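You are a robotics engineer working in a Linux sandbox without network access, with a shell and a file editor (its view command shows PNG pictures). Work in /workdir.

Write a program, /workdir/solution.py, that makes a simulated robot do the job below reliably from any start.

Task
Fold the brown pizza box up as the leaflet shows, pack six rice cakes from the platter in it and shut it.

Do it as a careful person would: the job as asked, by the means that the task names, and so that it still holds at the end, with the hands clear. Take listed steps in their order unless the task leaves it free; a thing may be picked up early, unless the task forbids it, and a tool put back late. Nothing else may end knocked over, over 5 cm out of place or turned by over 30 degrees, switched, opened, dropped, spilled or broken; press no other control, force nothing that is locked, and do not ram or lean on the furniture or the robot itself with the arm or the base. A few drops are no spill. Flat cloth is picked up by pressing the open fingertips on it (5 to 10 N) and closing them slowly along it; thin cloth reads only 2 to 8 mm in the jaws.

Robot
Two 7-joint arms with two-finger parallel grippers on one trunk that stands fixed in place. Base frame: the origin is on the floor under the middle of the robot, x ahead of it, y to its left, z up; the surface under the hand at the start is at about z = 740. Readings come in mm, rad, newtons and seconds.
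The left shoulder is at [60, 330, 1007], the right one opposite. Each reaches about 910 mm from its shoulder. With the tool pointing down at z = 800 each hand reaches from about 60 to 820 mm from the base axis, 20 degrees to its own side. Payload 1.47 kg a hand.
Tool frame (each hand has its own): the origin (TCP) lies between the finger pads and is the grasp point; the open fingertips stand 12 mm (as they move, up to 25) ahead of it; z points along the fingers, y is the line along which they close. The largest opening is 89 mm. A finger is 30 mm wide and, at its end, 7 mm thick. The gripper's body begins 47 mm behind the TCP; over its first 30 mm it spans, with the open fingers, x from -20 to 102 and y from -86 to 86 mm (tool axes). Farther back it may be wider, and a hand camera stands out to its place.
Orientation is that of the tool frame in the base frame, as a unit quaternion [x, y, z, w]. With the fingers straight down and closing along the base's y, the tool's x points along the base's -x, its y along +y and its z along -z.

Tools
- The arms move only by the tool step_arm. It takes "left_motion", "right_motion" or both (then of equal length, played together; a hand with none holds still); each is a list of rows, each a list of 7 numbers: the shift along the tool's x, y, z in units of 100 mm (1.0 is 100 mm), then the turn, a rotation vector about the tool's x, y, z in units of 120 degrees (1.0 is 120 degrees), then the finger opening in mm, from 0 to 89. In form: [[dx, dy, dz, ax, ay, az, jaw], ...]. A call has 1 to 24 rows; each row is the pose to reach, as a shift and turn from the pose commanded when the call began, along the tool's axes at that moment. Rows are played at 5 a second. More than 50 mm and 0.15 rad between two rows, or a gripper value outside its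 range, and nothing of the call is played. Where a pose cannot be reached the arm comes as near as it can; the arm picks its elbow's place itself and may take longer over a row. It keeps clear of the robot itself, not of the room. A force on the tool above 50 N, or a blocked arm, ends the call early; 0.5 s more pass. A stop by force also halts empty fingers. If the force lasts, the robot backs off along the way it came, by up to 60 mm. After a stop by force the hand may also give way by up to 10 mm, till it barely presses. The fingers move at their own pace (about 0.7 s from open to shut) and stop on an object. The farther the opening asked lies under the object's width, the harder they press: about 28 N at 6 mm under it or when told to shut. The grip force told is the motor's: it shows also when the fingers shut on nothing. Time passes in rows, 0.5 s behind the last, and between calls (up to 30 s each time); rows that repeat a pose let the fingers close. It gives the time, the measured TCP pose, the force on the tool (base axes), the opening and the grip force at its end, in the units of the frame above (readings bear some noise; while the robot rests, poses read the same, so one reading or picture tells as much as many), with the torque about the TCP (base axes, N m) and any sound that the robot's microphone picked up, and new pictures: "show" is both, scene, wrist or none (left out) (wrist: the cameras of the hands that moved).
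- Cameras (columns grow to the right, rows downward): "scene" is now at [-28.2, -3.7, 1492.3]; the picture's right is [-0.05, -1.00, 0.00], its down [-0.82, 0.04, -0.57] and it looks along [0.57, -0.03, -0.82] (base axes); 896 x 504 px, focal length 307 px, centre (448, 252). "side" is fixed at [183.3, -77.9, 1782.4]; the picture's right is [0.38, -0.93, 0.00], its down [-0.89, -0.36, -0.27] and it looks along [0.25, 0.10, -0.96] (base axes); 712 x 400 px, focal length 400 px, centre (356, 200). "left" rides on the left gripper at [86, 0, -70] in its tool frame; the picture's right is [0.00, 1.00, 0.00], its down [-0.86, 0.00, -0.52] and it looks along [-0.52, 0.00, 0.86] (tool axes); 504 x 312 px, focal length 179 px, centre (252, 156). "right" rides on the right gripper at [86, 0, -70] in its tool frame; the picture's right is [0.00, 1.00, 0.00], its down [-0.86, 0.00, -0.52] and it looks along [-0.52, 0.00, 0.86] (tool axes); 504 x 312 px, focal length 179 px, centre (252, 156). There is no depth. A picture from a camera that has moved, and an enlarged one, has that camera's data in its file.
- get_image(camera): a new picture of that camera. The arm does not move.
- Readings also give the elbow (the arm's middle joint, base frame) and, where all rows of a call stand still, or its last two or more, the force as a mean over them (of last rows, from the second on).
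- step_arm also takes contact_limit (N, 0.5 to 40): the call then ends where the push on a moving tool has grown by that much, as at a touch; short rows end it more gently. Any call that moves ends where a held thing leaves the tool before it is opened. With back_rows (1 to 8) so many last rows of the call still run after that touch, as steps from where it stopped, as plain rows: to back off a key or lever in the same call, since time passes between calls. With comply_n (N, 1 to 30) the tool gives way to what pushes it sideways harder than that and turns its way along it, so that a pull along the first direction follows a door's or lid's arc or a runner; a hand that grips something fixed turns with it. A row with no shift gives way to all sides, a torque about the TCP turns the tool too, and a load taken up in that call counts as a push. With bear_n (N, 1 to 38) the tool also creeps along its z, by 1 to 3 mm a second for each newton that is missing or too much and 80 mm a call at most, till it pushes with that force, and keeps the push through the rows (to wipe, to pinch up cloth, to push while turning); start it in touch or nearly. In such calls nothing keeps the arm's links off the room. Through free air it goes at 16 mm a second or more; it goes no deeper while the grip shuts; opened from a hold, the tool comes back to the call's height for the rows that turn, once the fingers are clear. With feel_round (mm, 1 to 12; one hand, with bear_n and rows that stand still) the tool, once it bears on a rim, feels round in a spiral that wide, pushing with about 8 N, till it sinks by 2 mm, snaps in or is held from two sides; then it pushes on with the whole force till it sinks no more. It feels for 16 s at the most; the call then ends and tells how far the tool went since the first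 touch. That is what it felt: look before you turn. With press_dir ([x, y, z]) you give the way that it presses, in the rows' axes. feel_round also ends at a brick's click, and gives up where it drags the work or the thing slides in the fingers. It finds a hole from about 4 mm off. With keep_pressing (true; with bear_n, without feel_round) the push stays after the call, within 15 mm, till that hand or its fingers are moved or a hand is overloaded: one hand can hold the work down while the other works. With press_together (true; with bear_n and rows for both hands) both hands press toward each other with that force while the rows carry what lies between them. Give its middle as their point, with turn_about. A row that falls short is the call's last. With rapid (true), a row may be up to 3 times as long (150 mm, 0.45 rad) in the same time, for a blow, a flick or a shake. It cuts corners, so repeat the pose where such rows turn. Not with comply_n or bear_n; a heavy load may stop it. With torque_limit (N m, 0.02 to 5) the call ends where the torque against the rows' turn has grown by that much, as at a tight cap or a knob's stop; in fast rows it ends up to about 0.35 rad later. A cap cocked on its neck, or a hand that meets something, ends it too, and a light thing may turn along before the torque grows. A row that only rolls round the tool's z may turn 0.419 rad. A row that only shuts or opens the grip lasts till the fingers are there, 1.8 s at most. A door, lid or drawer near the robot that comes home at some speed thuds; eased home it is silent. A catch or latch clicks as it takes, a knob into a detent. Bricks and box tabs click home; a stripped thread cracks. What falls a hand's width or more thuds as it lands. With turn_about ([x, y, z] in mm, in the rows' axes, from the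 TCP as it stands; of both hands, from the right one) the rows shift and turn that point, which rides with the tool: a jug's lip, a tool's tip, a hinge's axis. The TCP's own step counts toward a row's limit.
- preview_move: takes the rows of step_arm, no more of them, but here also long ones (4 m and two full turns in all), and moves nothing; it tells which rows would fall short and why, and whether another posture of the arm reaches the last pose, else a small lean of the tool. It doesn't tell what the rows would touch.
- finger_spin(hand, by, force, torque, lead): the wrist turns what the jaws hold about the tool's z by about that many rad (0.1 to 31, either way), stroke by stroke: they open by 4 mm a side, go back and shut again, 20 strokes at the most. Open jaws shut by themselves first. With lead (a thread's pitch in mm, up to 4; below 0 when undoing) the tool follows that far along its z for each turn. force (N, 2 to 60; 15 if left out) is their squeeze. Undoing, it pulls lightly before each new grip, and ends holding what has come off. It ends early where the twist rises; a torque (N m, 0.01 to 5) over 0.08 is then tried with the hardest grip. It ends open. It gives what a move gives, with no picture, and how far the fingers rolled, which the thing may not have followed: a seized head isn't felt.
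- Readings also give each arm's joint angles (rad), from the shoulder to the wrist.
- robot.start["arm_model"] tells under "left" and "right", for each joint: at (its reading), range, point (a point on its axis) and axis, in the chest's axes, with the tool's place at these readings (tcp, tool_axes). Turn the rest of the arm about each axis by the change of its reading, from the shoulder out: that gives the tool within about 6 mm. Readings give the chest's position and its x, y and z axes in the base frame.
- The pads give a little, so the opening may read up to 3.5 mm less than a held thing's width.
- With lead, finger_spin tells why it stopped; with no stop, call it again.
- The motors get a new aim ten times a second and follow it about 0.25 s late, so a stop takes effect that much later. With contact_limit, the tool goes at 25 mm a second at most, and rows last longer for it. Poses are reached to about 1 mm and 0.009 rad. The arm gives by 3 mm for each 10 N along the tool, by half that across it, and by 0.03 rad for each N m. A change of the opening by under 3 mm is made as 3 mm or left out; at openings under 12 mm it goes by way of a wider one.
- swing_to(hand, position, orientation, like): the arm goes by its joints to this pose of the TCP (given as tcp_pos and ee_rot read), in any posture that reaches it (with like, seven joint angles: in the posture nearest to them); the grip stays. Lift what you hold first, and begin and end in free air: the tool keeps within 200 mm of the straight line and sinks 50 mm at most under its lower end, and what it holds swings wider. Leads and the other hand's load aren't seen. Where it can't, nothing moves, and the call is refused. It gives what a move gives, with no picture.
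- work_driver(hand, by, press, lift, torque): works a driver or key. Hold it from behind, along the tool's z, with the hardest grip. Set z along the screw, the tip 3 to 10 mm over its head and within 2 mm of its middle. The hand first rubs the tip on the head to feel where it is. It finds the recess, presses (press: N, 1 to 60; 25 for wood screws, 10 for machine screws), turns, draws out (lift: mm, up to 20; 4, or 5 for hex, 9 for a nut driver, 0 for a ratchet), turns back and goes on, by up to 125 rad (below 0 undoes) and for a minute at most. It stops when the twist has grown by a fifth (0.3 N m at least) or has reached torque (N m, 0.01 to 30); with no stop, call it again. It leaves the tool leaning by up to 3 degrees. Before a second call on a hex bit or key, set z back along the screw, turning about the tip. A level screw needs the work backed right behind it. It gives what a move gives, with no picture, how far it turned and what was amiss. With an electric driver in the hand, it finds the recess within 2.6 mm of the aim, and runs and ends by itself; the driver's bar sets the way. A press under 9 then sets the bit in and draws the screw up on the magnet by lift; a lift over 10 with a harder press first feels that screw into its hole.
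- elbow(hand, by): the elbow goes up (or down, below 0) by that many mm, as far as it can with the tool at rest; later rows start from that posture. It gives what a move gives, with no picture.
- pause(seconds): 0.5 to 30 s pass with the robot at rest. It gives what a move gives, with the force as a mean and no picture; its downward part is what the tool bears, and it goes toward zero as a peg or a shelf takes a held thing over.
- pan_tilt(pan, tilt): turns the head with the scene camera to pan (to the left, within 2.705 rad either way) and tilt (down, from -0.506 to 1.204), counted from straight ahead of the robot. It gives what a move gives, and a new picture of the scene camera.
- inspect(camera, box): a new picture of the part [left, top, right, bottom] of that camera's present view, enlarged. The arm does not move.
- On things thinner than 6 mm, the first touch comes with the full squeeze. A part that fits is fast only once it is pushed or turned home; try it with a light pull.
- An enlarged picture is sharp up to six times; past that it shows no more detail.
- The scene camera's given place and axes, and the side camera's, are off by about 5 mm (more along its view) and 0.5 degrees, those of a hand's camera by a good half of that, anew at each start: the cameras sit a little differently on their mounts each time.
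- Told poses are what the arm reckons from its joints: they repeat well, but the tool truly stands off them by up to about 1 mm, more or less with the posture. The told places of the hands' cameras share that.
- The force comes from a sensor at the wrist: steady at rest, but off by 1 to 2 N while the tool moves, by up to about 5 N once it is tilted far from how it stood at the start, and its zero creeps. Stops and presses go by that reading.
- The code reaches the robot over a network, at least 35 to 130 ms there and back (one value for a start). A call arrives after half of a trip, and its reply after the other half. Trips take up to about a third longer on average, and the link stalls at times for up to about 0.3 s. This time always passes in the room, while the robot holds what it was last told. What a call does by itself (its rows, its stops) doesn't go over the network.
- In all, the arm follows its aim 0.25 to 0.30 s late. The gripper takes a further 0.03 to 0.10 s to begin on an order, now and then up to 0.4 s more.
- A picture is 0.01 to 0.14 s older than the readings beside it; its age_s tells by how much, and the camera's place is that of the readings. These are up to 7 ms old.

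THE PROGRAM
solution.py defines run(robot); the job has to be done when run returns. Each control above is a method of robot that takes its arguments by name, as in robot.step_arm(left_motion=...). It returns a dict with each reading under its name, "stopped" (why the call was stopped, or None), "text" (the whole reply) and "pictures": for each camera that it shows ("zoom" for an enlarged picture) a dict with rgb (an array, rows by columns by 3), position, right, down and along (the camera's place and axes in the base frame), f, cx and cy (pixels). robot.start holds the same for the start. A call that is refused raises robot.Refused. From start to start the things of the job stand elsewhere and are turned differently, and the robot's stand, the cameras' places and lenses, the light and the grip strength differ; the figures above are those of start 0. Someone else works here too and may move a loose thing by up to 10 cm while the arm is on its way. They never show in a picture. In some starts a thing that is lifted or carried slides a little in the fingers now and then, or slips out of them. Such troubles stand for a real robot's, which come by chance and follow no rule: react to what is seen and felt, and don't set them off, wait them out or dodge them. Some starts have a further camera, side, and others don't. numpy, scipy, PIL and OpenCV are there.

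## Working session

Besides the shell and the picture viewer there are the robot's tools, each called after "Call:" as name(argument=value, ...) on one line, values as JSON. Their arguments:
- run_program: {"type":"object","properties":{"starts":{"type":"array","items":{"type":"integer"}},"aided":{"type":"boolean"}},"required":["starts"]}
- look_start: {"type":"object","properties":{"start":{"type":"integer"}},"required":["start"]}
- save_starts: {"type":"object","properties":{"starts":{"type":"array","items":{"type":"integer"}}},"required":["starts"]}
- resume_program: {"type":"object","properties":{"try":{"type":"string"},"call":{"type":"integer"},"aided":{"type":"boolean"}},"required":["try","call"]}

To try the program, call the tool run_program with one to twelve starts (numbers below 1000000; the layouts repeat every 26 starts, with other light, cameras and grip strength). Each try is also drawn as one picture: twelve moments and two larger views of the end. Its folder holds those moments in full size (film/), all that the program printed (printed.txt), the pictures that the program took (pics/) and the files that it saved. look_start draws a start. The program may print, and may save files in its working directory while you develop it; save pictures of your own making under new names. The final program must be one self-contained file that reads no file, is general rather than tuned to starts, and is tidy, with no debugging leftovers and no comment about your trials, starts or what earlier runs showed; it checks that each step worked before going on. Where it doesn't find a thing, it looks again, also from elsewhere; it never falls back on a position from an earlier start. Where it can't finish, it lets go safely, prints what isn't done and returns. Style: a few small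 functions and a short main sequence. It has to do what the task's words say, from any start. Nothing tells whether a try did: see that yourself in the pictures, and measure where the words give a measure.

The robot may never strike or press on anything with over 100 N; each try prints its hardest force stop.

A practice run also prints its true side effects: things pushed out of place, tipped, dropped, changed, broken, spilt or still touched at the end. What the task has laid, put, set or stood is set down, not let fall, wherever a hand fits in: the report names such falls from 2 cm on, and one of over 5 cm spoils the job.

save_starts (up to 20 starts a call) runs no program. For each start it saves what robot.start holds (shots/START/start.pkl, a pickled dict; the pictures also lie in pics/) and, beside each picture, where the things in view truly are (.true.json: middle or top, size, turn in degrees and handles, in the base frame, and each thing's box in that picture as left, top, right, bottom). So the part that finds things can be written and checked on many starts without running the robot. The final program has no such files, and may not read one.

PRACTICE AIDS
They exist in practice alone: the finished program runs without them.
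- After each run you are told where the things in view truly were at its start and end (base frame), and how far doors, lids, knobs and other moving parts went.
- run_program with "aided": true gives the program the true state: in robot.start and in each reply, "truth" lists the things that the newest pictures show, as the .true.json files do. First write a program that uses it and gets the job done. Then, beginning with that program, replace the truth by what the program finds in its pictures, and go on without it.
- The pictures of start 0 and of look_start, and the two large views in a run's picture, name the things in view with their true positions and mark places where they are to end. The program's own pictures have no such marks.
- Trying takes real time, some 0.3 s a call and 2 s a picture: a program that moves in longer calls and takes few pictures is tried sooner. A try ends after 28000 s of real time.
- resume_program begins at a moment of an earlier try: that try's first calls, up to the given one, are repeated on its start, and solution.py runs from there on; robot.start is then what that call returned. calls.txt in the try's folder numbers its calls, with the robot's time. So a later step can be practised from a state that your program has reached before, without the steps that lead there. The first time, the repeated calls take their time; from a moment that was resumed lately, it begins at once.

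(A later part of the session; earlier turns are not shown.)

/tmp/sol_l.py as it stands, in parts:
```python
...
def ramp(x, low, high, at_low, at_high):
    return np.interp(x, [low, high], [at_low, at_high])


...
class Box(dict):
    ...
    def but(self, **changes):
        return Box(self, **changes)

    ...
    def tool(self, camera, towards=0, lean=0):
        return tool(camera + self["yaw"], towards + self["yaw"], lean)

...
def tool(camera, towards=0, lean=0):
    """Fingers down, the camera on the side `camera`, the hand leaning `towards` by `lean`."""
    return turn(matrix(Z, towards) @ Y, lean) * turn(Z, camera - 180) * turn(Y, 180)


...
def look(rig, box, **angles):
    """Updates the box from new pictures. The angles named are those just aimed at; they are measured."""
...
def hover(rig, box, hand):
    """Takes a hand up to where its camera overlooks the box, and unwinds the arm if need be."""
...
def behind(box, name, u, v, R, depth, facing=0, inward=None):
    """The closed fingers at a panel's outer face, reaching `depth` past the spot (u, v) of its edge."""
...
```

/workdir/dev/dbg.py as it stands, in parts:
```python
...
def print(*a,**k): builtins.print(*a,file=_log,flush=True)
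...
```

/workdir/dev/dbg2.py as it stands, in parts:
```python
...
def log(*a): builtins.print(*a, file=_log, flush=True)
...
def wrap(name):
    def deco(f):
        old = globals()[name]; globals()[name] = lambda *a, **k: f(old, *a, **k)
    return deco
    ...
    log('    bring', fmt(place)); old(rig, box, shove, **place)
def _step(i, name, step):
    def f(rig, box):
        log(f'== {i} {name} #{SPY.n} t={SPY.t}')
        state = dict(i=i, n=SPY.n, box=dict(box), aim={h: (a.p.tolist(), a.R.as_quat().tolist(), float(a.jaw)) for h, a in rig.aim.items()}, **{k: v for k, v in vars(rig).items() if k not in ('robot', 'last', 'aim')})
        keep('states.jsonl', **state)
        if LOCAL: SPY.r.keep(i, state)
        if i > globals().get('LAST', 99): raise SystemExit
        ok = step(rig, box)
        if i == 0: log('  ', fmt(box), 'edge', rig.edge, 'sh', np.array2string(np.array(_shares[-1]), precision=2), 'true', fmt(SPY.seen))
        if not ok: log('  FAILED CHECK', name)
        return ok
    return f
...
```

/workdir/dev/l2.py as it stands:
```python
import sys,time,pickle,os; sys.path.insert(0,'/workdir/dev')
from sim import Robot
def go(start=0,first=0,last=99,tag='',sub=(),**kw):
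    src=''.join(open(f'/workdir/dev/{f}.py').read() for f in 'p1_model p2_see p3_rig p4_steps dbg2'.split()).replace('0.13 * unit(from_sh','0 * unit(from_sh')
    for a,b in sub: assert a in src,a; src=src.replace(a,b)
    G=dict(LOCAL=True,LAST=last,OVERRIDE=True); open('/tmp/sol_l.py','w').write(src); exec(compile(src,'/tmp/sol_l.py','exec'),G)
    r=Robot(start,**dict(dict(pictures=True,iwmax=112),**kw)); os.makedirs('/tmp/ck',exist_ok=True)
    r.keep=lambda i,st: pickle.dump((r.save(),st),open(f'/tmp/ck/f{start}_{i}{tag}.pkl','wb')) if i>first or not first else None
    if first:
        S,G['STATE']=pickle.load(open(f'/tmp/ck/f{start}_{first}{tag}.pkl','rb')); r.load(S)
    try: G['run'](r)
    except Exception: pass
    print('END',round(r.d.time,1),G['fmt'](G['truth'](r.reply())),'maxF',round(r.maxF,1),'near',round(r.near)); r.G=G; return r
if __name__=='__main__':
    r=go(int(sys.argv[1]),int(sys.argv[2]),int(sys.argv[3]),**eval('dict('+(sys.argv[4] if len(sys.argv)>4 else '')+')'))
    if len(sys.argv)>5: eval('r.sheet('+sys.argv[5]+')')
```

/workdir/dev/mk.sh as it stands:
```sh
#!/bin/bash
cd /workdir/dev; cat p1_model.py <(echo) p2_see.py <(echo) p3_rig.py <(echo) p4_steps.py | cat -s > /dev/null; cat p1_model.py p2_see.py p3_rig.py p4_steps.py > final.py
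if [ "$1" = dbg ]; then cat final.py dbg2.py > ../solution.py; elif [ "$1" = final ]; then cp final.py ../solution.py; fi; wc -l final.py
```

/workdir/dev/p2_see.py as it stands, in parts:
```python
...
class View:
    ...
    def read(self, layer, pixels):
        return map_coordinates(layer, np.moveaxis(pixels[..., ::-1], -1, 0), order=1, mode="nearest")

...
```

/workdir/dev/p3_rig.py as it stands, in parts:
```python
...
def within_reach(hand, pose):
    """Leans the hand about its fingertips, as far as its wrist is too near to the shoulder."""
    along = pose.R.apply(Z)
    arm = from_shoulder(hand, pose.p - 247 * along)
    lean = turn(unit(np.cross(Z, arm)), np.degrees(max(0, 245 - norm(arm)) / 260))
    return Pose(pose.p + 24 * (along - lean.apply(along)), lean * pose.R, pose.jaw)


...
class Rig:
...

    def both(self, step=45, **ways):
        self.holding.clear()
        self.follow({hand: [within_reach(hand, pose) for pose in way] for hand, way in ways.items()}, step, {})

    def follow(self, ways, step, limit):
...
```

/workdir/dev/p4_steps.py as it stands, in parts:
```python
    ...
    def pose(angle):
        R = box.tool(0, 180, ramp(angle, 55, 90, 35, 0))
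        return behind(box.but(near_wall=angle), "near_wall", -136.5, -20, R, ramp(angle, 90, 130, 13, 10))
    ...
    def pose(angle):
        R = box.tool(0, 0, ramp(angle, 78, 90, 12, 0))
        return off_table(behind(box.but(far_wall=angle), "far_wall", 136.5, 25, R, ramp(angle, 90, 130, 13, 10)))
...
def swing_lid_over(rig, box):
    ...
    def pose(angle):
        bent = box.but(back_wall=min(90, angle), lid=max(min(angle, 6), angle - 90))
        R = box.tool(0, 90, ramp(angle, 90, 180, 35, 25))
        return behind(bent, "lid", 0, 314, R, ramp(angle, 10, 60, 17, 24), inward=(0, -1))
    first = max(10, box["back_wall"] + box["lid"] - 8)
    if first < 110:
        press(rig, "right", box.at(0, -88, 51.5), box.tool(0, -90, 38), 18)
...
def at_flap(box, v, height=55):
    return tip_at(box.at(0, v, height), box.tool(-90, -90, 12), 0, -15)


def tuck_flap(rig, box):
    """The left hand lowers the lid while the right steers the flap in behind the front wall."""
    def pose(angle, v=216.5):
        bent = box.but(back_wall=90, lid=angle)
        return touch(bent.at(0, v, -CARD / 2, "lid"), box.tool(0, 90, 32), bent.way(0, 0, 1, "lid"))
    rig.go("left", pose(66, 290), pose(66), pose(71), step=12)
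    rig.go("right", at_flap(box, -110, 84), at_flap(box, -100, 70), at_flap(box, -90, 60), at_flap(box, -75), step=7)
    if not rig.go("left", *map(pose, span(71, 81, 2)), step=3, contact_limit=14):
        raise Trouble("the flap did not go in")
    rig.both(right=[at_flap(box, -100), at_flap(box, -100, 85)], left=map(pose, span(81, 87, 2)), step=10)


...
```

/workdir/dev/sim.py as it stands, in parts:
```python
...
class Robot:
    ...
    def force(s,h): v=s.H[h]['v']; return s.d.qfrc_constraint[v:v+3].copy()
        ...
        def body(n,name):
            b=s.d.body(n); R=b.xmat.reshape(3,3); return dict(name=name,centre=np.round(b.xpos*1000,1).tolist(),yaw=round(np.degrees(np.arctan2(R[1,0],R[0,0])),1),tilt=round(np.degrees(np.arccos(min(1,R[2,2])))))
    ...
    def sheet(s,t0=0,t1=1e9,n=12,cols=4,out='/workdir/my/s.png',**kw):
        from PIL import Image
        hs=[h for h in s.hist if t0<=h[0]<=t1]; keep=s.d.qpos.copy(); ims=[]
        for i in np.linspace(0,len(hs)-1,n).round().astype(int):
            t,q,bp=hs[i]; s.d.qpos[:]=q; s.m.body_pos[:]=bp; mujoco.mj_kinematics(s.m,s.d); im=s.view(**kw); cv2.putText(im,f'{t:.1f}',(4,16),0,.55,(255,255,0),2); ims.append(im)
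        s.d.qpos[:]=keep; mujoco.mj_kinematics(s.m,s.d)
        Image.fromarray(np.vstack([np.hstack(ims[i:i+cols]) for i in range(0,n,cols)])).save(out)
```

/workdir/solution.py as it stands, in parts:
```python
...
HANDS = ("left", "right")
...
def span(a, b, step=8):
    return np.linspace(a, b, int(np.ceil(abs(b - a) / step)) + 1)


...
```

View /workdir/my/s.png

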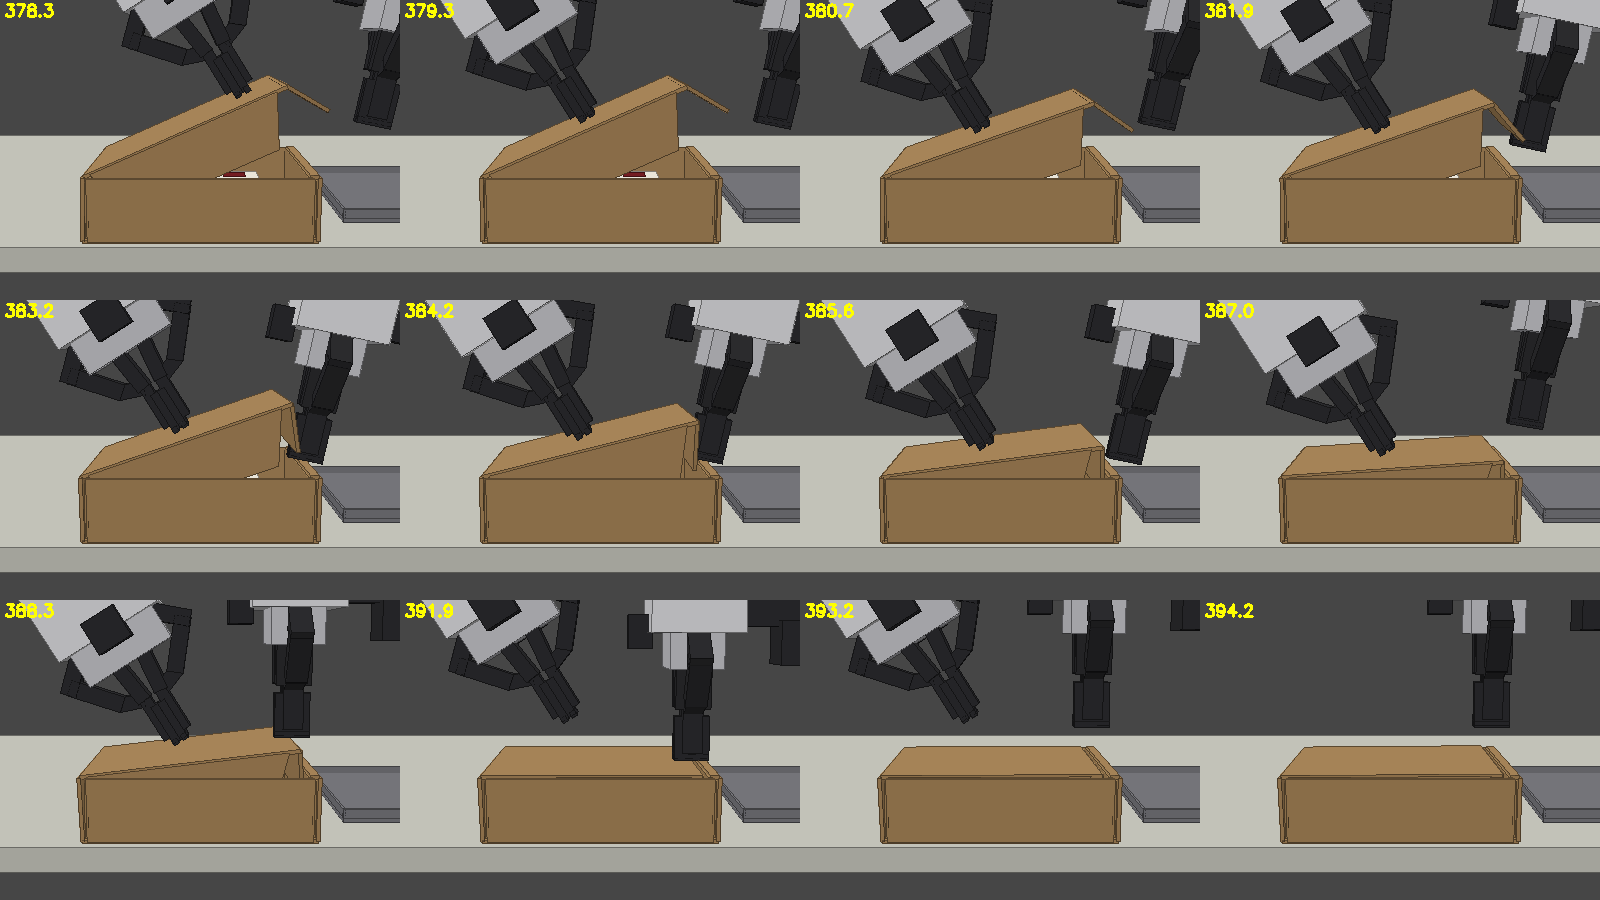

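```bash
cd /workdir/dev; cat > ed.py <<'EOF'
def sub(f,a,b):
    f='/workdir/dev/'+f; s=open(f).read(); assert s.count(a)==1,(s.count(a),a); open(f,'w').write(s.replace(a,b))
EOF
python - <<'EOF'
from ed import sub
sub('p4_steps.py','''        bent = box.but(back_wall=min(90, angle), lid=max(min(angle, 6), angle - 90))
        R = box.tool(0, 90, ramp(angle, 90, 180, 35, 25))
        return behind(bent, "lid", 0, 314, R, ramp(angle, 10, 60, 17, 24), inward=(0, -1))
    first = max(10, box["back_wall"] + box["lid"] - 8)
''','''        lid, R = max(box["lid"] + 6, angle - 90), box.tool(0, 90, ramp(angle, 90, 180, 35, 25))
        return behind(box.but(back_wall=angle - lid, lid=lid), "lid", 0, 314, R, ramp(angle, 16, 66, 17, 24), inward=(0, -1))
    first = max(16, box["back_wall"] + box["lid"] - 2)
''')
sub('p4_steps.py','''contact_limit=14):
        raise''','''contact_limit=14):
        rig.go("left", pose(66), step=6)
        hover(rig, box, "right")
        raise''')
sub('dbg2.py','''def _step(i, name, step):''','''@wrap('tuck_flap')
def _(old, rig, box):
    go = rig.go
    def spy(hand, *way, **k):
        if hand == 'right' and k.get('step') == 7:
            rig.holding.add('left')
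            with suppress(Trouble): look(rig, box.but(back_wall=90, lid=71))
        r = go(hand, *way, **k); log('    tuck', hand, rig.force('left'), rig.force('right')); return r
    rig.go = spy
    try: old(rig, box)
    finally: del rig.go
def _step(i, name, step):''')
EOF
export OMP_NUM_THREADS=1; (python l2.py 0 18 99 fl=1 > /tmp/l0.txt 2>&1 &) ; python l2.py 2 0 99 2>&1 | cut -c1-170 | grep -v "cakes #\|grip \|set T\|bear\|^==" | sed 's/| true.*//' | tail -48;  sed -n '/== 19/,$p' /tmp/l0.txt | cut -c1-200
```

```text
  look #63 t=99.2 cpu=3.8 x=503 y=115 yaw=1.0 NBE=89 sh [1.   0.68]  | err [-0.5 -0.4 -0.1] 
  look #68 t=106.2 cpu=0.8 x=503 y=114 yaw=1.1 sh [0.73 0.77]  | err [-0.2 -0.6 -0. ] 
  look #73 t=115.8 cpu=2.8 x=503 y=115 yaw=0.7 FFE=88 sh [1.   0.71]  | err [ 0.2  0.  -0.1] 
  look #78 t=124.1 cpu=2.6 x=503 y=116 yaw=0.9 NFE=89 sh [1.   0.58]  | err [-0.3 -0.1 -0.2] 
    bring x=492 yaw=0.0
  look #87 t=138.3 cpu=0.9 x=494 y=116 yaw=0.2 sh [0.96 0.95 0.95]  | err [-0.2  0.1  0. ] 
  look #91 t=141.8 cpu=0.6 x=494 y=115 yaw=0.2 sh [0.76 0.8 ]  | err [-0.2 -0.4 -0. ] 
  look #98 t=152.1 cpu=2.7 x=500 y=116 yaw=3.6 FW=43 sh [0.74 0.78]  | err [ 0.  -0.4 -0. ] 
  [sim 157.2] right fingers curl [0, 12]
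  [sim 160.2] right fingers curl [0, 11]
  look #104 t=162.5 cpu=2.0 x=499 y=116 yaw=3.5 WT=44 FW=39 sh [0.87 0.76]  | err [-0.  -0.3 -0.1] 
  [sim 170.7] hands 11 mm apart: leftt1 rightp0
  [sim 171.1] hands 0 mm apart: leftp1 rightp0
  [sim 177.5] hands 20 mm apart: leftc1 rightt0
  [sim 180.1] hands 10 mm apart: leftc1 rightt0
   #112 t=181.2 None ['sound: click']
  look #119 t=187.5 cpu=4.4 x=499 y=118 yaw=3.5 FW=89 WT=80 IW=91 sh [1.   1.   0.99]  | err [-0.4 -0.  -0. ] 
    bring x=489 y=-3 yaw=2.0
  look #126 t=195.2 cpu=0.8 x=489 y=-3 yaw=1.9 sh [1.   0.99 0.99]  | err [-0.5  0.2 -0.1] 
  look #130 t=198.8 cpu=0.6 x=489 y=-2 yaw=1.8 sh [0.86 0.85]  | err [-0.6  0.5 -0.2] 
  look #137 t=211.8 cpu=2.6 x=489 y=-3 yaw=1.9 BW=38 sh [0.7  0.84]  | err [-0.7  0.1 -0.1] 
  [sim 217.3] leftpalm touches FL 0.9 N
  look #144 t=222.6 cpu=2.2 x=489 y=-3 yaw=2.4 Fwing=37 sh [0.72 0.85]  | err [-0.7 -0.4  0. ] 
  look #149 t=228.4 cpu=0.6 x=489 y=-2 yaw=2.4 sh [0.67 0.77]  | err [0.3 0.1 0. ] 
  look #156 t=240.0 cpu=4.0 x=490 y=-2 yaw=2.8 Fwing=91 sh [0.64 0.82]  | err [0.4 0.2 0. ] 
  look #164 t=252.8 cpu=3.0 x=491 y=-3 yaw=2.7 Nwing=92 sh [0.63 0.81]  | err [0.4 0.3 0. ] 
  look #172 t=263.3 cpu=2.4 x=491 y=-4 yaw=2.8 flap=55 sh [0.58 0.8 ]  | err [ 0.3 -0.5  0.1] 
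  look #177 t=267.8 cpu=0.8 x=491 y=-4 yaw=2.7 sh [0.99 0.99 0.98]  | err [-0.2 -0.4  0. ] 
    bring x=547 yaw=0.0
  look #184 t=274.7 cpu=0.8 x=547 y=-4 yaw=0.3 sh [0.98 0.99 0.97]  | err [-0.1 -0.4  0. ] 
  look #272 t=361.1 cpu=0.8 x=546 y=-4 yaw=0.3 sh [0.98 1.   0.98]  | err [-0.3 -0.4  0. ] 
    tuck left [ 0.  -0.4  3.2] [0. 0. 0.]
  look #284 t=380.5 cpu=0.7 x=546 y=-6 yaw=0.2 sh [1.   0.79]  | err [-0.3 -1.6 -0.1] 
    tuck right [-0.   2.4  2.7] [ 0.  -3.7  1.4]
   #286 t=385.2 contact 
    tuck left [-0.   2.1  2.2] [ 0.  -3.6  1.4]
    tuck left [-0.1  0.8  1.8] [ 0.  -2.7  1.6]
    tuck right [-0.   0.1  2.3] [0. 0. 0.]
  LET GO   File "/tmp/sol_l.py", line 985, in shut     tuck_flap(rig, box)     ~~~~~~~~~^^^^^^^^^^   File "/tmp/sol_l.py", line 1107, in <lambda>     old = globals()[name
  look #295 t=395.0 cpu=3.1 x=546 y=-4 yaw=0.4 lid=41 BW=49 sh [0.99 0.98 1.  ]  | err [-0.4  0.1  0.1] 
  FAILED CHECK shut the lid
    tuck left [-0.  -0.4  2.7] [0. 0. 0.]
  look #305 t=412.2 cpu=0.7 x=547 y=-5 yaw=0.0 sh [1.   0.78]  | err [-0.1 -0.7 -0.3] 
    tuck right [-0.   1.   2.9] [ 0.1 -5.1  3.3]
    tuck left [-0.   1.9  8.2] [ 0.1 -4.9  3.3]
  look #318 t=433.7 cpu=2.9 x=546 y=-2 yaw=0.4 lid=92 BW=90 sh [1.   0.93 0.99]  | err [-0.5  2.   0.1] 
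END 433.7 calls 318
END 433.7 x=547 y=-4 yaw=0.3 Nwall=88 Fwall=88 NFE=89 FFE=89 NBE=89 FBE=89 FW=89 WT=88 IW=91 BW=88 lid=91 Nwing=93 Fwing=93 flap=88 maxF 34.3 near 0
== 19 shut the lid #286 t=377.3
    bear right [ 0.  -0.3 20.6]
    tuck left [ 0.  -0.4  3.2] [0. 0. 0.]
  look #296 t=396.5 cpu=1.0 x=397 y=-6 yaw=0.1 sh [0.97 0.76]  | err [-0.9 -0.4 -0.2] | true Nwall=88 Fwall=88 WT=88
    tuck right [-0.   3.8  4.1] [ 0.  -6.1  0.7]
   #298 t=401.2 contact 
    tuck left [0.  1.8 1.9] [-0.  -4.8  0.5]
    tuck left [-0.   0.8  1.3] [ 0.  -3.   0.8]
    tuck right [-0.3  0.1  2.1] [0. 0. 0.]
  LET GO   File "/tmp/sol_l.py", line 985, in shut     tuck_flap(rig, box)     ~~~~~~~~~^^^^^^^^^^   File "/tmp/sol_l.py", line 1107, in <lambda>     old = globals()[name]; globals()[name] = lambda *a
  look #307 t=411.0 cpu=4.8 x=397 y=2 yaw=0.1 lid=43 BW=48 sh [0.82 0.95 0.85]  | err [-0.5 -0.7 -0. ] | true Nwall=88 Fwall=88 WT=88 BW=50 lid=41
  FAILED CHECK shut the lid
== 19 shut the lid #307 t=411.0
    bear right [ 0.  -0.3 20.5]
    tuck left [ 0.  -0.4  2.6] [0. 0. 0.]
  look #317 t=428.3 cpu=0.7 x=397 yaw=-0.0 sh [0.98 0.79]  | err [-0.8 -1.9 -0.1] | true Nwall=88 Fwall=88 WT=89
  [sim 429.9] rightl0 touches FL 1.7 N
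  [sim 429.9] rightl1 touches FL 2.0 N
    tuck right [-0.   5.2  5.9] [  0.  -10.    0.5]
  [sim 432.1] rightl0 touches FL 2.3 N
  [sim 432.1] rightl1 touches FL 2.4 N
    tuck left [-0.   3.8 10.5] [ 0.  -4.1 -3.3]
  look #330 t=449.8 cpu=3.4 x=397 y=23 yaw=-0.0 lid=36 BW=16 sh [0.84 1.   0.85]  | err [-0.4 -1.3 -0.1] | true Nwall=88 Fwall=88 WT=89 BW=16 lid=37 flap=-5
  FAILED CHECK shut the lid
== 19 shut the lid #330 t=449.8
    bear right [-0.  -0.3 20.5]
  [sim 454.9] lefte1 touches FL 2.0 N
  [sim 456.1] lefte1 touches FL 3.9 N
    tuck left [ 0.  -1.   8.3] [0. 0. 0.]
  look #340 t=467.8 cpu=0.8 x=397 y=14 yaw=-0.1 sh [0.91 0.7 ]  | err [-0.6 -1.5 -0.1] | true Nwall=88 Fwall=88 NBE=161 FBE=162 BW=69 lid=91 Nwing=116 Fwing=115 flap=-11
  [sim 470.3] rightl0 touches FL 0.6 N
  [sim 470.3] rightl1 touches FL 0.9 N
    tuck right [0.  4.2 5. ] [-0.  -8.5  5.3]
  [sim 471.2] rightl0 touches FL 0.9 N
  [sim 471.2] rightl1 touches FL 1.2 N
   #342 t=472.4 contact 
    tuck left [0.  3.5 3.9] [-0.  -7.1  5.5]
    tuck left [0.1 1.1 1.3] [-0.  -4.3  5.7]
    tuck right [0.  1.  3.4] [0. 0. 0.]
  LET GO   File "/tmp/sol_l.py", line 985, in shut     tuck_flap(rig, box)     ~~~~~~~~~^^^^^^^^^^   File "/tmp/sol_l.py", line 1107, in <lambda>     old = globals()[name]; globals()[name] = lambda *a
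  look #351 t=482.0 cpu=5.1 x=397 y=11 yaw=-0.0 lid=56 BW=34 sh [0.91 0.97 0.77]  | err [-0.4 -1.1 -0. ] | true Nwall=88 Fwall=88 WT=89 BW=37 lid=53 flap=-11
  FAILED CHECK shut the lid
  LET GO NoneType: None 
GAVE UP shut the lid
END 486.6 calls 355
END 486.6 x=398 y=12 yaw=-0.0 Nwall=88 Fwall=88 NFE=89 FFE=89 NBE=98 FBE=98 FW=89 WT=89 IW=91 BW=37 lid=53 Nwing=94 Fwing=93 flap=-11 maxF 27.5 near 25
```

```bash
cd /workdir/dev; export OMP_NUM_THREADS=1; cat > /tmp/t.py <<'EOF'
import sys; sys.path.insert(0,'/workdir/dev')
from l2 import *
r=go(2,18,19,tag='',sub=[('for _ in range(3):\n        try','for _ in range(1):\n        try')])
import numpy as np
c=r.d.body('box').xpos*1000
for t,q,_ in r.hist:
    if 381<t<386: print(round(t,1), (q[r.m.joint('box').qposadr[0]+1]*1000).round(1), {n:round(np.degrees(q[r.m.joint(n).qposadr[0]])) for n in('BW','LID','FL')})
r.sheet(382,385.3,n=12,az=180,el=12,dist=450,size=(400,300),at=c+[0,-70,70])
EOF
python /tmp/t.py | tail -24 | cut -c1-200
```

```text
  look #297 t=402.0 cpu=2.8 x=546 y=-2 yaw=0.4 lid=92 BW=90 sh [1.   0.92 0.99]  | err [-0.5  2.   0.1] | true Nwall=88 Fwall=88 WT=88 BW=88 lid=90 flap=88
END 402.0 calls 297
END 402.0 x=547 y=-4 yaw=0.3 Nwall=88 Fwall=88 NFE=89 FFE=89 NBE=89 FBE=89 FW=89 WT=88 IW=91 BW=88 lid=90 Nwing=93 Fwing=93 flap=88 maxF 26.1 near 27
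381.2 -4.1 {'BW': 91, 'LID': 70, 'FL': 57}
381.4 -4.1 {'BW': 91, 'LID': 70, 'FL': 57}
381.6 -4.1 {'BW': 91, 'LID': 70, 'FL': 57}
381.8 -4.1 {'BW': 91, 'LID': 70, 'FL': 57}
382.0 -4.1 {'BW': 91, 'LID': 70, 'FL': 57}
382.2 -4.1 {'BW': 91, 'LID': 70, 'FL': 62}
382.4 -4.1 {'BW': 90, 'LID': 70, 'FL': 69}
382.6 -4.1 {'BW': 90, 'LID': 71, 'FL': 74}
382.8 -4.1 {'BW': 90, 'LID': 71, 'FL': 80}
383.0 -4.1 {'BW': 90, 'LID': 71, 'FL': 87}
383.2 -4.1 {'BW': 90, 'LID': 71, 'FL': 94}
383.7 -4.1 {'BW': 89, 'LID': 72, 'FL': 99}
383.9 -4.1 {'BW': 89, 'LID': 72, 'FL': 99}
384.1 -4.1 {'BW': 90, 'LID': 71, 'FL': 99}
384.3 -4.1 {'BW': 90, 'LID': 72, 'FL': 101}
384.5 -4.1 {'BW': 90, 'LID': 73, 'FL': 103}
384.7 -4.1 {'BW': 90, 'LID': 76, 'FL': 105}
384.9 -4.1 {'BW': 90, 'LID': 78, 'FL': 106}
385.4 -4.1 {'BW': 90, 'LID': 79, 'FL': 106}
385.7 -4.1 {'BW': 90, 'LID': 80, 'FL': 100}
385.9 -4.1 {'BW': 90, 'LID': 81, 'FL': 94}
```

View /workdir/my/s.png

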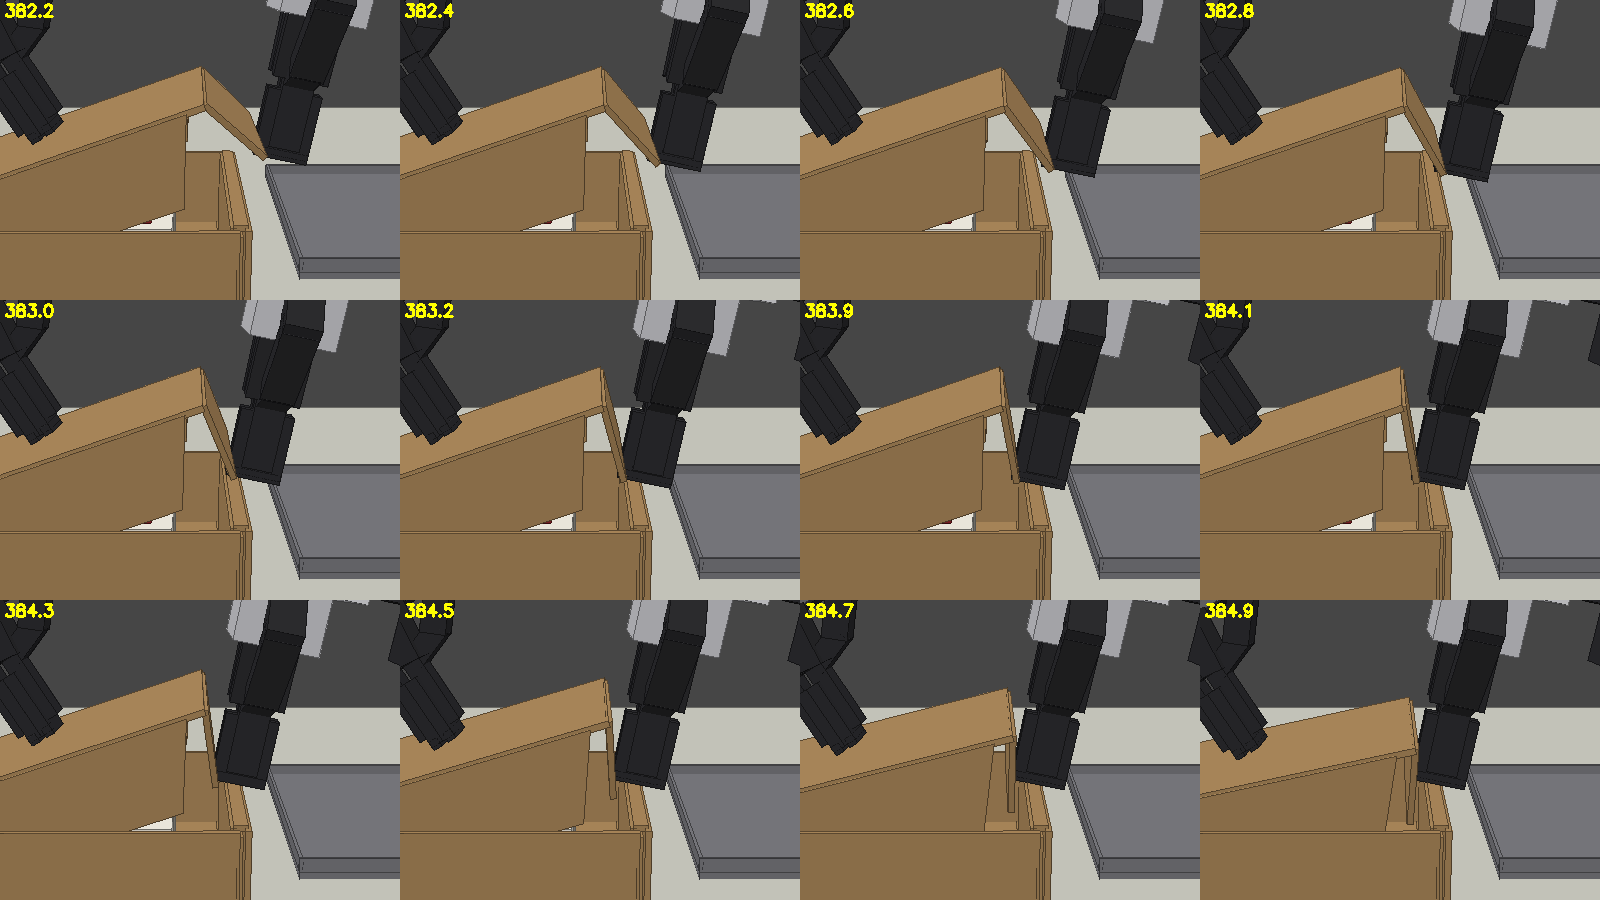

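```bash
cd /workdir/dev; python - <<'EOF'
from ed import sub
sub('p3_rig.py','''    def both(self, step=45, **ways):
        self.holding.clear()
        self.follow({hand: [within_reach(hand, pose) for pose in way] for hand, way in ways.items()}, step, {})
''','''    def both(self, left, right, step=45, **limit):
        self.holding.clear()
        return self.follow({hand: [within_reach(hand, pose) for pose in way] for hand, way in zip(HANDS, (left, right))}, step, limit)
''')
sub('p4_steps.py','''    if not rig.go("left", *map(pose, span(71, 81, 2)), step=3, contact_limit=14):
''','''    guiding = [at_flap(box, v) for v in (-75, -75, -76, -78, -82, -86, -90, -94)]
    if not rig.both(left=map(pose, span(73, 87, 2)), right=guiding, contact_limit=20):
''')
sub('p4_steps.py','''    rig.both(right=[at_flap(box, -100), at_flap(box, -100, 85)], left=map(pose, span(81, 87, 2)), step=10)
''','''    rig.go("right", at_flap(box, -100, 85), step=15)
''')
sub('dbg2.py','''    rig.go = spy
''','''    rig.go = spy
''')
EOF
export OMP_NUM_THREADS=1; (python l2.py 0 18 99 fl=.7 > /tmp/l0.txt 2>&1 &) ; python l2.py 2 18 99 2>&1 | cut -c1-170 | sed -n '/== 19/,$p'; sleep 5;  sed -n '/== 19/,$p' /tmp/l0.txt | cut -c1-200; ./mk.sh dbg; echo "OVERRIDE = True" >> ../solution.py; python -c "import sys; sys.path.insert(0,'/workdir'); import os; os.chdir('/tmp'); import solution"
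```

```text
== 19 shut the lid #274 t=361.3
    bear right [ 0.  -0.3 20.5]
    tuck left [-0.  -0.4  3.2] [0. 0. 0.]
  look #284 t=380.5 cpu=0.7 x=546 y=-6 yaw=0.2 sh [1.   0.79]  | err [-0.4 -1.5 -0.1] | true Nwall=88 Fwall=88 WT=88
    tuck right [-0.   2.3  2.6] [ 0.  -3.7  1.4]
    tuck right [-0.   1.5  4.1] [0. 0. 0.]
  look #297 t=401.8 cpu=3.1 x=546 y=-2 yaw=0.4 lid=92 BW=90 sh [1.   0.92 0.99]  | err [-0.5  2.   0.1] | true Nwall=88 Fwall=88 WT=88 BW=88 lid=91 flap=88
END 401.8 calls 297
END 401.8 x=547 y=-4 yaw=0.3 Nwall=88 Fwall=88 NFE=89 FFE=89 NBE=89 FBE=89 FW=89 WT=88 IW=91 BW=88 lid=91 Nwing=93 Fwing=93 flap=88 maxF 26.1 near 27
== 19 shut the lid #286 t=377.3
    bear right [ 0.  -0.4 20.5]
    tuck left [ 0.  -0.4  3.2] [0. 0. 0.]
  look #296 t=396.5 cpu=0.7 x=397 y=-6 yaw=0.1 sh [0.97 0.77]  | err [-0.9 -0.4 -0.2] | true Nwall=88 Fwall=88 WT=88
    tuck right [-0.   3.1  3.2] [ 0.  -4.7  1. ]
   #298 t=401.3 contact 
    tuck left [0.1 0.7 1.8] [ 0.  -1.8  0.5]
    tuck right [-0.1  0.1  2.2] [0. 0. 0.]
  LET GO   File "/tmp/sol_l.py", line 986, in shut     tuck_flap(rig, box)     ~~~~~~~~~^^^^^^^^^^   File "/tmp/sol_l.py", line 1108, in <lambda>     old = globals()[name]; globals()[name] = lambda *a
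  look #307 t=411.1 cpu=3.7 x=398 y=-6 yaw=0.3 lid=43 BW=48 sh [0.86 0.93 0.83]  | err [-0.4 -0.7  0.1] | true Nwall=88 Fwall=88 WT=88 BW=50 lid=40
  FAILED CHECK shut the lid
== 19 shut the lid #307 t=411.1
    bear right [ 0.  -0.3 20.6]
1067 final.py
```

Call:
run_program(starts=[104,105,106,107,108,111,113,115,120,121,129,130], aided=true)

```text
start 104: the program ran to its end; ended at 582 s after 336 calls; force stops 1, the hardest at 50 N; side effects: none; picture: runs/026_start104/film.png
truly, at the start (base frame, mm): brown pizza box middle [463.0, 117.0, 741.0], turned 0.0 degrees; rice cake middle [500.0, -242.0, 758.0], turned -94.0 degrees; brown pizza box inside top [463.0, 118.0, 743.0], turned 0.0 degrees; rice cake middle [500.0, -168.0, 758.0], turned -94.0 degrees; rice cake middle [575.0, -168.0, 758.0], turned -89.0 degrees; rice cake middle [425.0, -242.0, 758.0], turned -87.0 degrees; rice cake middle [575.0, -242.0, 758.0], turned -89.0 degrees; rice cake middle [425.0, -168.0, 758.0], turned -87.0 degrees; platter middle [500.0, -205.0, 746.0], turned -90.0 degrees; brown pizza box left side middle [352.0, 117.0, 741.0], turned to 0.0 degrees (shut 90.0, open 0.0); brown pizza box left front ear middle [352.0, -1.0, 741.0], turned to -0.0 degrees (shut 90.0, open 0.0); brown pizza box front wall middle [463.0, 0.0, 741.0], turned to -0.0 degrees (shut 90.0, open 0.0); brown pizza box wall top middle [463.0, -29.0, 741.0], turned to -0.0 degrees (shut 90.0, open 0.0); brown pizza box left back ear middle [352.0, 233.0, 741.0], turned to 0.0 degrees (shut 90.0, open 0.0); brown pizza box inner wall middle [463.0, -56.0, 741.0], turned to 0.0 degrees (shut 90.0, open 0.0); brown pizza box back wall middle [463.0, 233.0, 741.0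], turned to -0.0 degrees (shut 90.0, open 0.0)
truly, at the end (base frame, mm): brown pizza box middle [401.0, -3.0, 741.0], turned 0.0 degrees; rice cake middle [354.0, 36.0, 757.0], turned -90.0 degrees; brown pizza box inside top [401.0, -1.0, 743.0], turned 0.0 degrees; rice cake middle [353.0, -34.0, 757.0], turned -90.0 degrees; rice cake middle [401.0, 35.0, 757.0], turned -90.0 degrees; rice cake middle [402.0, -34.0, 757.0], turned -90.0 degrees; rice cake middle [449.0, 37.0, 757.0], turned -90.0 degrees; rice cake middle [451.0, -34.0, 757.0], turned -90.0 degrees; brown pizza box wall top middle [401.0, -91.0, 792.0], turned to 87.3 degrees (shut 90.0, open 0.0); brown pizza box lid flap middle [401.0, -83.0, 771.0], turned to 85.8 degrees (shut 90.0, open 0.0); brown pizza box front wall middle [401.0, -95.0, 767.0], turned to 89.5 degrees (shut 90.0, open 0.0); brown pizza box inner wall middle [401.0, -88.0, 767.0], turned to 93.2 degrees (shut 90.0, open 0.0); brown pizza box right front ear middle [459.0, -91.0, 767.0], turned to 89.6 degrees (shut 90.0, open 0.0); brown pizza box left front ear middle [343.0, -91.0, 767.0], turned to 89.6 degrees (shut 90.0, open 0.0); brown pizza box lid middle [401.0, 4.0, 791.0], turned to 92.6 degrees (shut 90.0, open 0.0); brown pizza box right lid wing middle [482.0, 1.0, 772.0], turned to 92.6 degrees (shut 90.0, open 0.0)
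truly, parts that move: brown pizza box left side turns from 90 (shut) to 0 (open) degrees: 0 at the start, 0 to 146.8 on the way, 88.9 at the end; brown pizza box left front ear turns from 90 (shut) to 0 (open) degrees: -0 at the start, -27.9 to 170.1 on the way, 89.6 at the end; brown pizza box front wall turns from 90 (shut) to 0 (open) degrees: -0 at the start, -0 to 90.7 on the way, 89.5 at the end; brown pizza box wall top turns from 90 (shut) to 0 (open) degrees: -0 at the start, -0 to 98.1 on the way, 87.3 at the end; brown pizza box left back ear turns from 90 (shut) to 0 (open) degrees: 0 at the start, -27.9 to 169.7 on the way, 88.4 at the end; brown pizza box inner wall turns from 90 (shut) to 0 (open) degrees: 0 at the start, 0 to 108 on the way, 93.2 at the end; brown pizza box back wall turns from 90 (shut) to 0 (open) degrees: -0 at the start, -0.1 to 90.5 on the way, 87.5 at the end; brown pizza box lid turns from 90 (shut) to 0 (open) degrees: 0 at the start, -2.2 to 92.6 on the way, 92.6 at the end

start 105: the program ran to its end; ended at 534 s after 305 calls; force stops 0; side effects: none; picture: runs/026_start105/film.png
truly, at the start (base frame, mm): brown pizza box middle [600.0, 116.0, 741.0], turned 0.0 degrees; rice cake middle [600.0, -168.0, 758.0], turned -94.0 degrees; brown pizza box inside top [600.0, 118.0, 743.0], turned 0.0 degrees; rice cake middle [525.0, -168.0, 758.0], turned -87.0 degrees; rice cake middle [675.0, -168.0, 758.0], turned -89.0 degrees; rice cake middle [675.0, -242.0, 758.0], turned -89.0 degrees; rice cake middle [525.0, -242.0, 758.0], turned -87.0 degrees; rice cake middle [600.0, -242.0, 758.0], turned -94.0 degrees; brown pizza box left side middle [488.0, 116.0, 741.0], turned to 0.0 degrees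 (shut 90.0, open 0.0); brown pizza box left back ear middle [489.0, 233.0, 741.0], turned to 0.0 degrees (shut 90.0, open 0.0); brown pizza box left front ear middle [488.0, -1.0, 741.0], turned to -0.0 degrees (shut 90.0, open 0.0); brown pizza box front wall middle [600.0, 0.0, 741.0], turned to -0.0 degrees (shut 90.0, open 0.0); brown pizza box back wall middle [600.0, 233.0, 741.0], turned to -0.0 degrees (shut 90.0, open 0.0); brown pizza box wall top middle [600.0, -29.0, 741.0], turned to -0.0 degrees (shut 90.0, open 0.0); brown pizza box inner wall middle [600.0, -57.0, 741.0], turned to 0.0 degrees (shut 90.0, open 0.0); brown pizza box left lid wing middle [498.0, 348.0, 741.0], turned to 0.0 degrees (shut 90.0, open 0.0)
truly, at the end (base frame, mm): brown pizza box middle [500.0, -21.0, 741.0], turned -1.0 degrees; rice cake middle [449.0, 19.0, 757.0], turned -90.0 degrees; brown pizza box inside top [500.0, -19.0, 743.0], turned -1.0 degrees; rice cake middle [448.0, -50.0, 757.0], turned -91.0 degrees; rice cake middle [499.0, 18.0, 757.0], turned -90.0 degrees; rice cake middle [497.0, -51.0, 757.0], turned -90.0 degrees; rice cake middle [547.0, 17.0, 757.0], turned -90.0 degrees; rice cake middle [547.0, -51.0, 757.0], turned -90.0 degrees; brown pizza box wall top middle [499.0, -109.0, 792.0], turned to 90.1 degrees (shut 90.0, open 0.0); brown pizza box front wall middle [499.0, -113.0, 767.0], turned to 89.4 degrees (shut 90.0, open 0.0); brown pizza box inner wall middle [499.0, -105.0, 767.0], turned to 89.2 degrees (shut 90.0, open 0.0); brown pizza box right front ear middle [556.0, -110.0, 767.0], turned to 89.6 degrees (shut 90.0, open 0.0); brown pizza box lid flap middle [499.0, -101.0, 764.0], turned to 85.1 degrees (shut 90.0, open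 0.0); brown pizza box left front ear middle [441.0, -108.0, 767.0], turned to 89.6 degrees (shut 90.0, open 0.0); brown pizza box lid middle [500.0, -14.0, 788.0], turned to 94.5 degrees (shut 90.0, open 0.0); brown pizza box right lid wing middle [581.0, -17.0, 769.0], turned to 93.5 degrees (shut 90.0, open 0.0)
truly, parts that move: brown pizza box left side turns from 90 (shut) to 0 (open) degrees: 0 at the start, 0 to 146.2 on the way, 89.1 at the end; brown pizza box left back ear turns from 90 (shut) to 0 (open) degrees: 0 at the start, -27.8 to 172 on the way, 90 at the end; brown pizza box left front ear turns from 90 (shut) to 0 (open) degrees: -0 at the start, -27.9 to 169.4 on the way, 89.6 at the end; brown pizza box front wall turns from 90 (shut) to 0 (open) degrees: -0 at the start, -0 to 90.6 on the way, 89.4 at the end; brown pizza box back wall turns from 90 (shut) to 0 (open) degrees: -0 at the start, -0.1 to 90.5 on the way, 87.6 at the end; brown pizza box wall top turns from 90 (shut) to 0 (open) degrees: -0 at the start, -0 to 98.1 on the way, 90.1 at the end; brown pizza box inner wall turns from 90 (shut) to 0 (open) degrees: 0 at the start, 0 to 110.1 on the way, 89.2 at the end; brown pizza box left lid wing turns from 90 (shut) to 0 (open) degrees: 0 at the start, 0 to 169.8 on the way, 93.1 at the end

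start 106: the program ran to its end; ended at 594 s after 346 calls; force stops 0; side effects: none; picture: runs/026_start106/film.png
truly, at the start (base frame, mm): brown pizza box middle [650.0, 116.0, 741.0], turned 0.0 degrees; rice cake middle [650.0, -168.0, 758.0], turned -94.0 degrees; brown pizza box inside top [650.0, 118.0, 743.0], turned 0.0 degrees; rice cake middle [725.0, -168.0, 758.0], turned -89.0 degrees; rice cake middle [575.0, -168.0, 758.0], turned -87.0 degrees; rice cake middle [575.0, -242.0, 758.0], turned -87.0 degrees; rice cake middle [650.0, -242.0, 758.0], turned -94.0 degrees; rice cake middle [725.0, -242.0, 758.0], turned -89.0 degrees; brown pizza box left side middle [538.0, 116.0, 741.0], turned to 0.0 degrees (shut 90.0, open 0.0); brown pizza box left front ear middle [538.0, -1.0, 741.0], turned to -0.0 degrees (shut 90.0, open 0.0); brown pizza box left back ear middle [539.0, 233.0, 741.0], turned to 0.0 degrees (shut 90.0, open 0.0); brown pizza box front wall middle [650.0, 0.0, 741.0], turned to -0.0 degrees (shut 90.0, open 0.0); brown pizza box wall top middle [650.0, -29.0, 741.0], turned to -0.0 degrees (shut 90.0, open 0.0); brown pizza box back wall middle [650.0, 233.0, 741.0], turned to -0.0 degrees (shut 90.0, open 0.0); platter middle [650.0, -205.0, 746.0], turned -90.0 degrees; brown pizza box inner wall middle [650.0, -57.0, 741.0], turned to 0.0 degrees (shut 90.0, open 0.0)
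truly, at the end (base frame, mm): brown pizza box middle [550.0, -32.0, 741.0], turned 0.0 degrees; rice cake middle [501.0, 8.0, 757.0], turned -90.0 degrees; brown pizza box inside top [550.0, -30.0, 743.0], turned 0.0 degrees; rice cake middle [500.0, -62.0, 757.0], turned -90.0 degrees; rice cake middle [550.0, 8.0, 757.0], turned -90.0 degrees; rice cake middle [549.0, -62.0, 757.0], turned -90.0 degrees; rice cake middle [599.0, 8.0, 757.0], turned 180.0 degrees; rice cake middle [598.0, -62.0, 757.0], turned -90.0 degrees; brown pizza box wall top middle [549.0, -120.0, 792.0], turned to 89.4 degrees (shut 90.0, open 0.0); brown pizza box front wall middle [549.0, -124.0, 767.0], turned to 89.4 degrees (shut 90.0, open 0.0); brown pizza box inner wall middle [549.0, -117.0, 767.0], turned to 89.8 degrees (shut 90.0, open 0.0); brown pizza box lid flap middle [550.0, -112.0, 764.0], turned to 85.1 degrees (shut 90.0, open 0.0); brown pizza box right front ear middle [607.0, -121.0, 767.0], turned to 89.6 degrees (shut 90.0, open 0.0); brown pizza box left front ear middle [492.0, -120.0, 767.0], turned to 89.6 degrees (shut 90.0, open 0.0); brown pizza box lid middle [550.0, -25.0, 788.0], turned to 94.6 degrees (shut 90.0, open 0.0); brown pizza box right lid wing middle [631.0, -28.0, 769.0], turned to 91.9 degrees (shut 90.0, open 0.0)
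truly, parts that move: brown pizza box left side turns from 90 (shut) to 0 (open) degrees: 0 at the start, 0 to 146.1 on the way, 89.2 at the end; brown pizza box left front ear turns from 90 (shut) to 0 (open) degrees: -0 at the start, -27.6 to 171.1 on the way, 89.6 at the end; brown pizza box left back ear turns from 90 (shut) to 0 (open) degrees: 0 at the start, -27.5 to 170.7 on the way, 89.4 at the end; brown pizza box front wall turns from 90 (shut) to 0 (open) degrees: -0 at the start, -0 to 90.7 on the way, 89.4 at the end; brown pizza box wall top turns from 90 (shut) to 0 (open) degrees: -0 at the start, -0 to 98.1 on the way, 89.4 at the end; brown pizza box back wall turns from 90 (shut) to 0 (open) degrees: -0 at the start, -0.1 to 90.5 on the way, 87.6 at the end; brown pizza box inner wall turns from 90 (shut) to 0 (open) degrees: 0 at the start, 0 to 107.7 on the way, 89.8 at the end; brown pizza box lid turns from 90 (shut) to 0 (open) degrees: 0 at the start, -1.6 to 94.6 on the way, 94.6 at the end

start 107: the program ran to its end; ended at 557 s after 307 calls; force stops 0; side effects: none; picture: runs/026_start107/film.png
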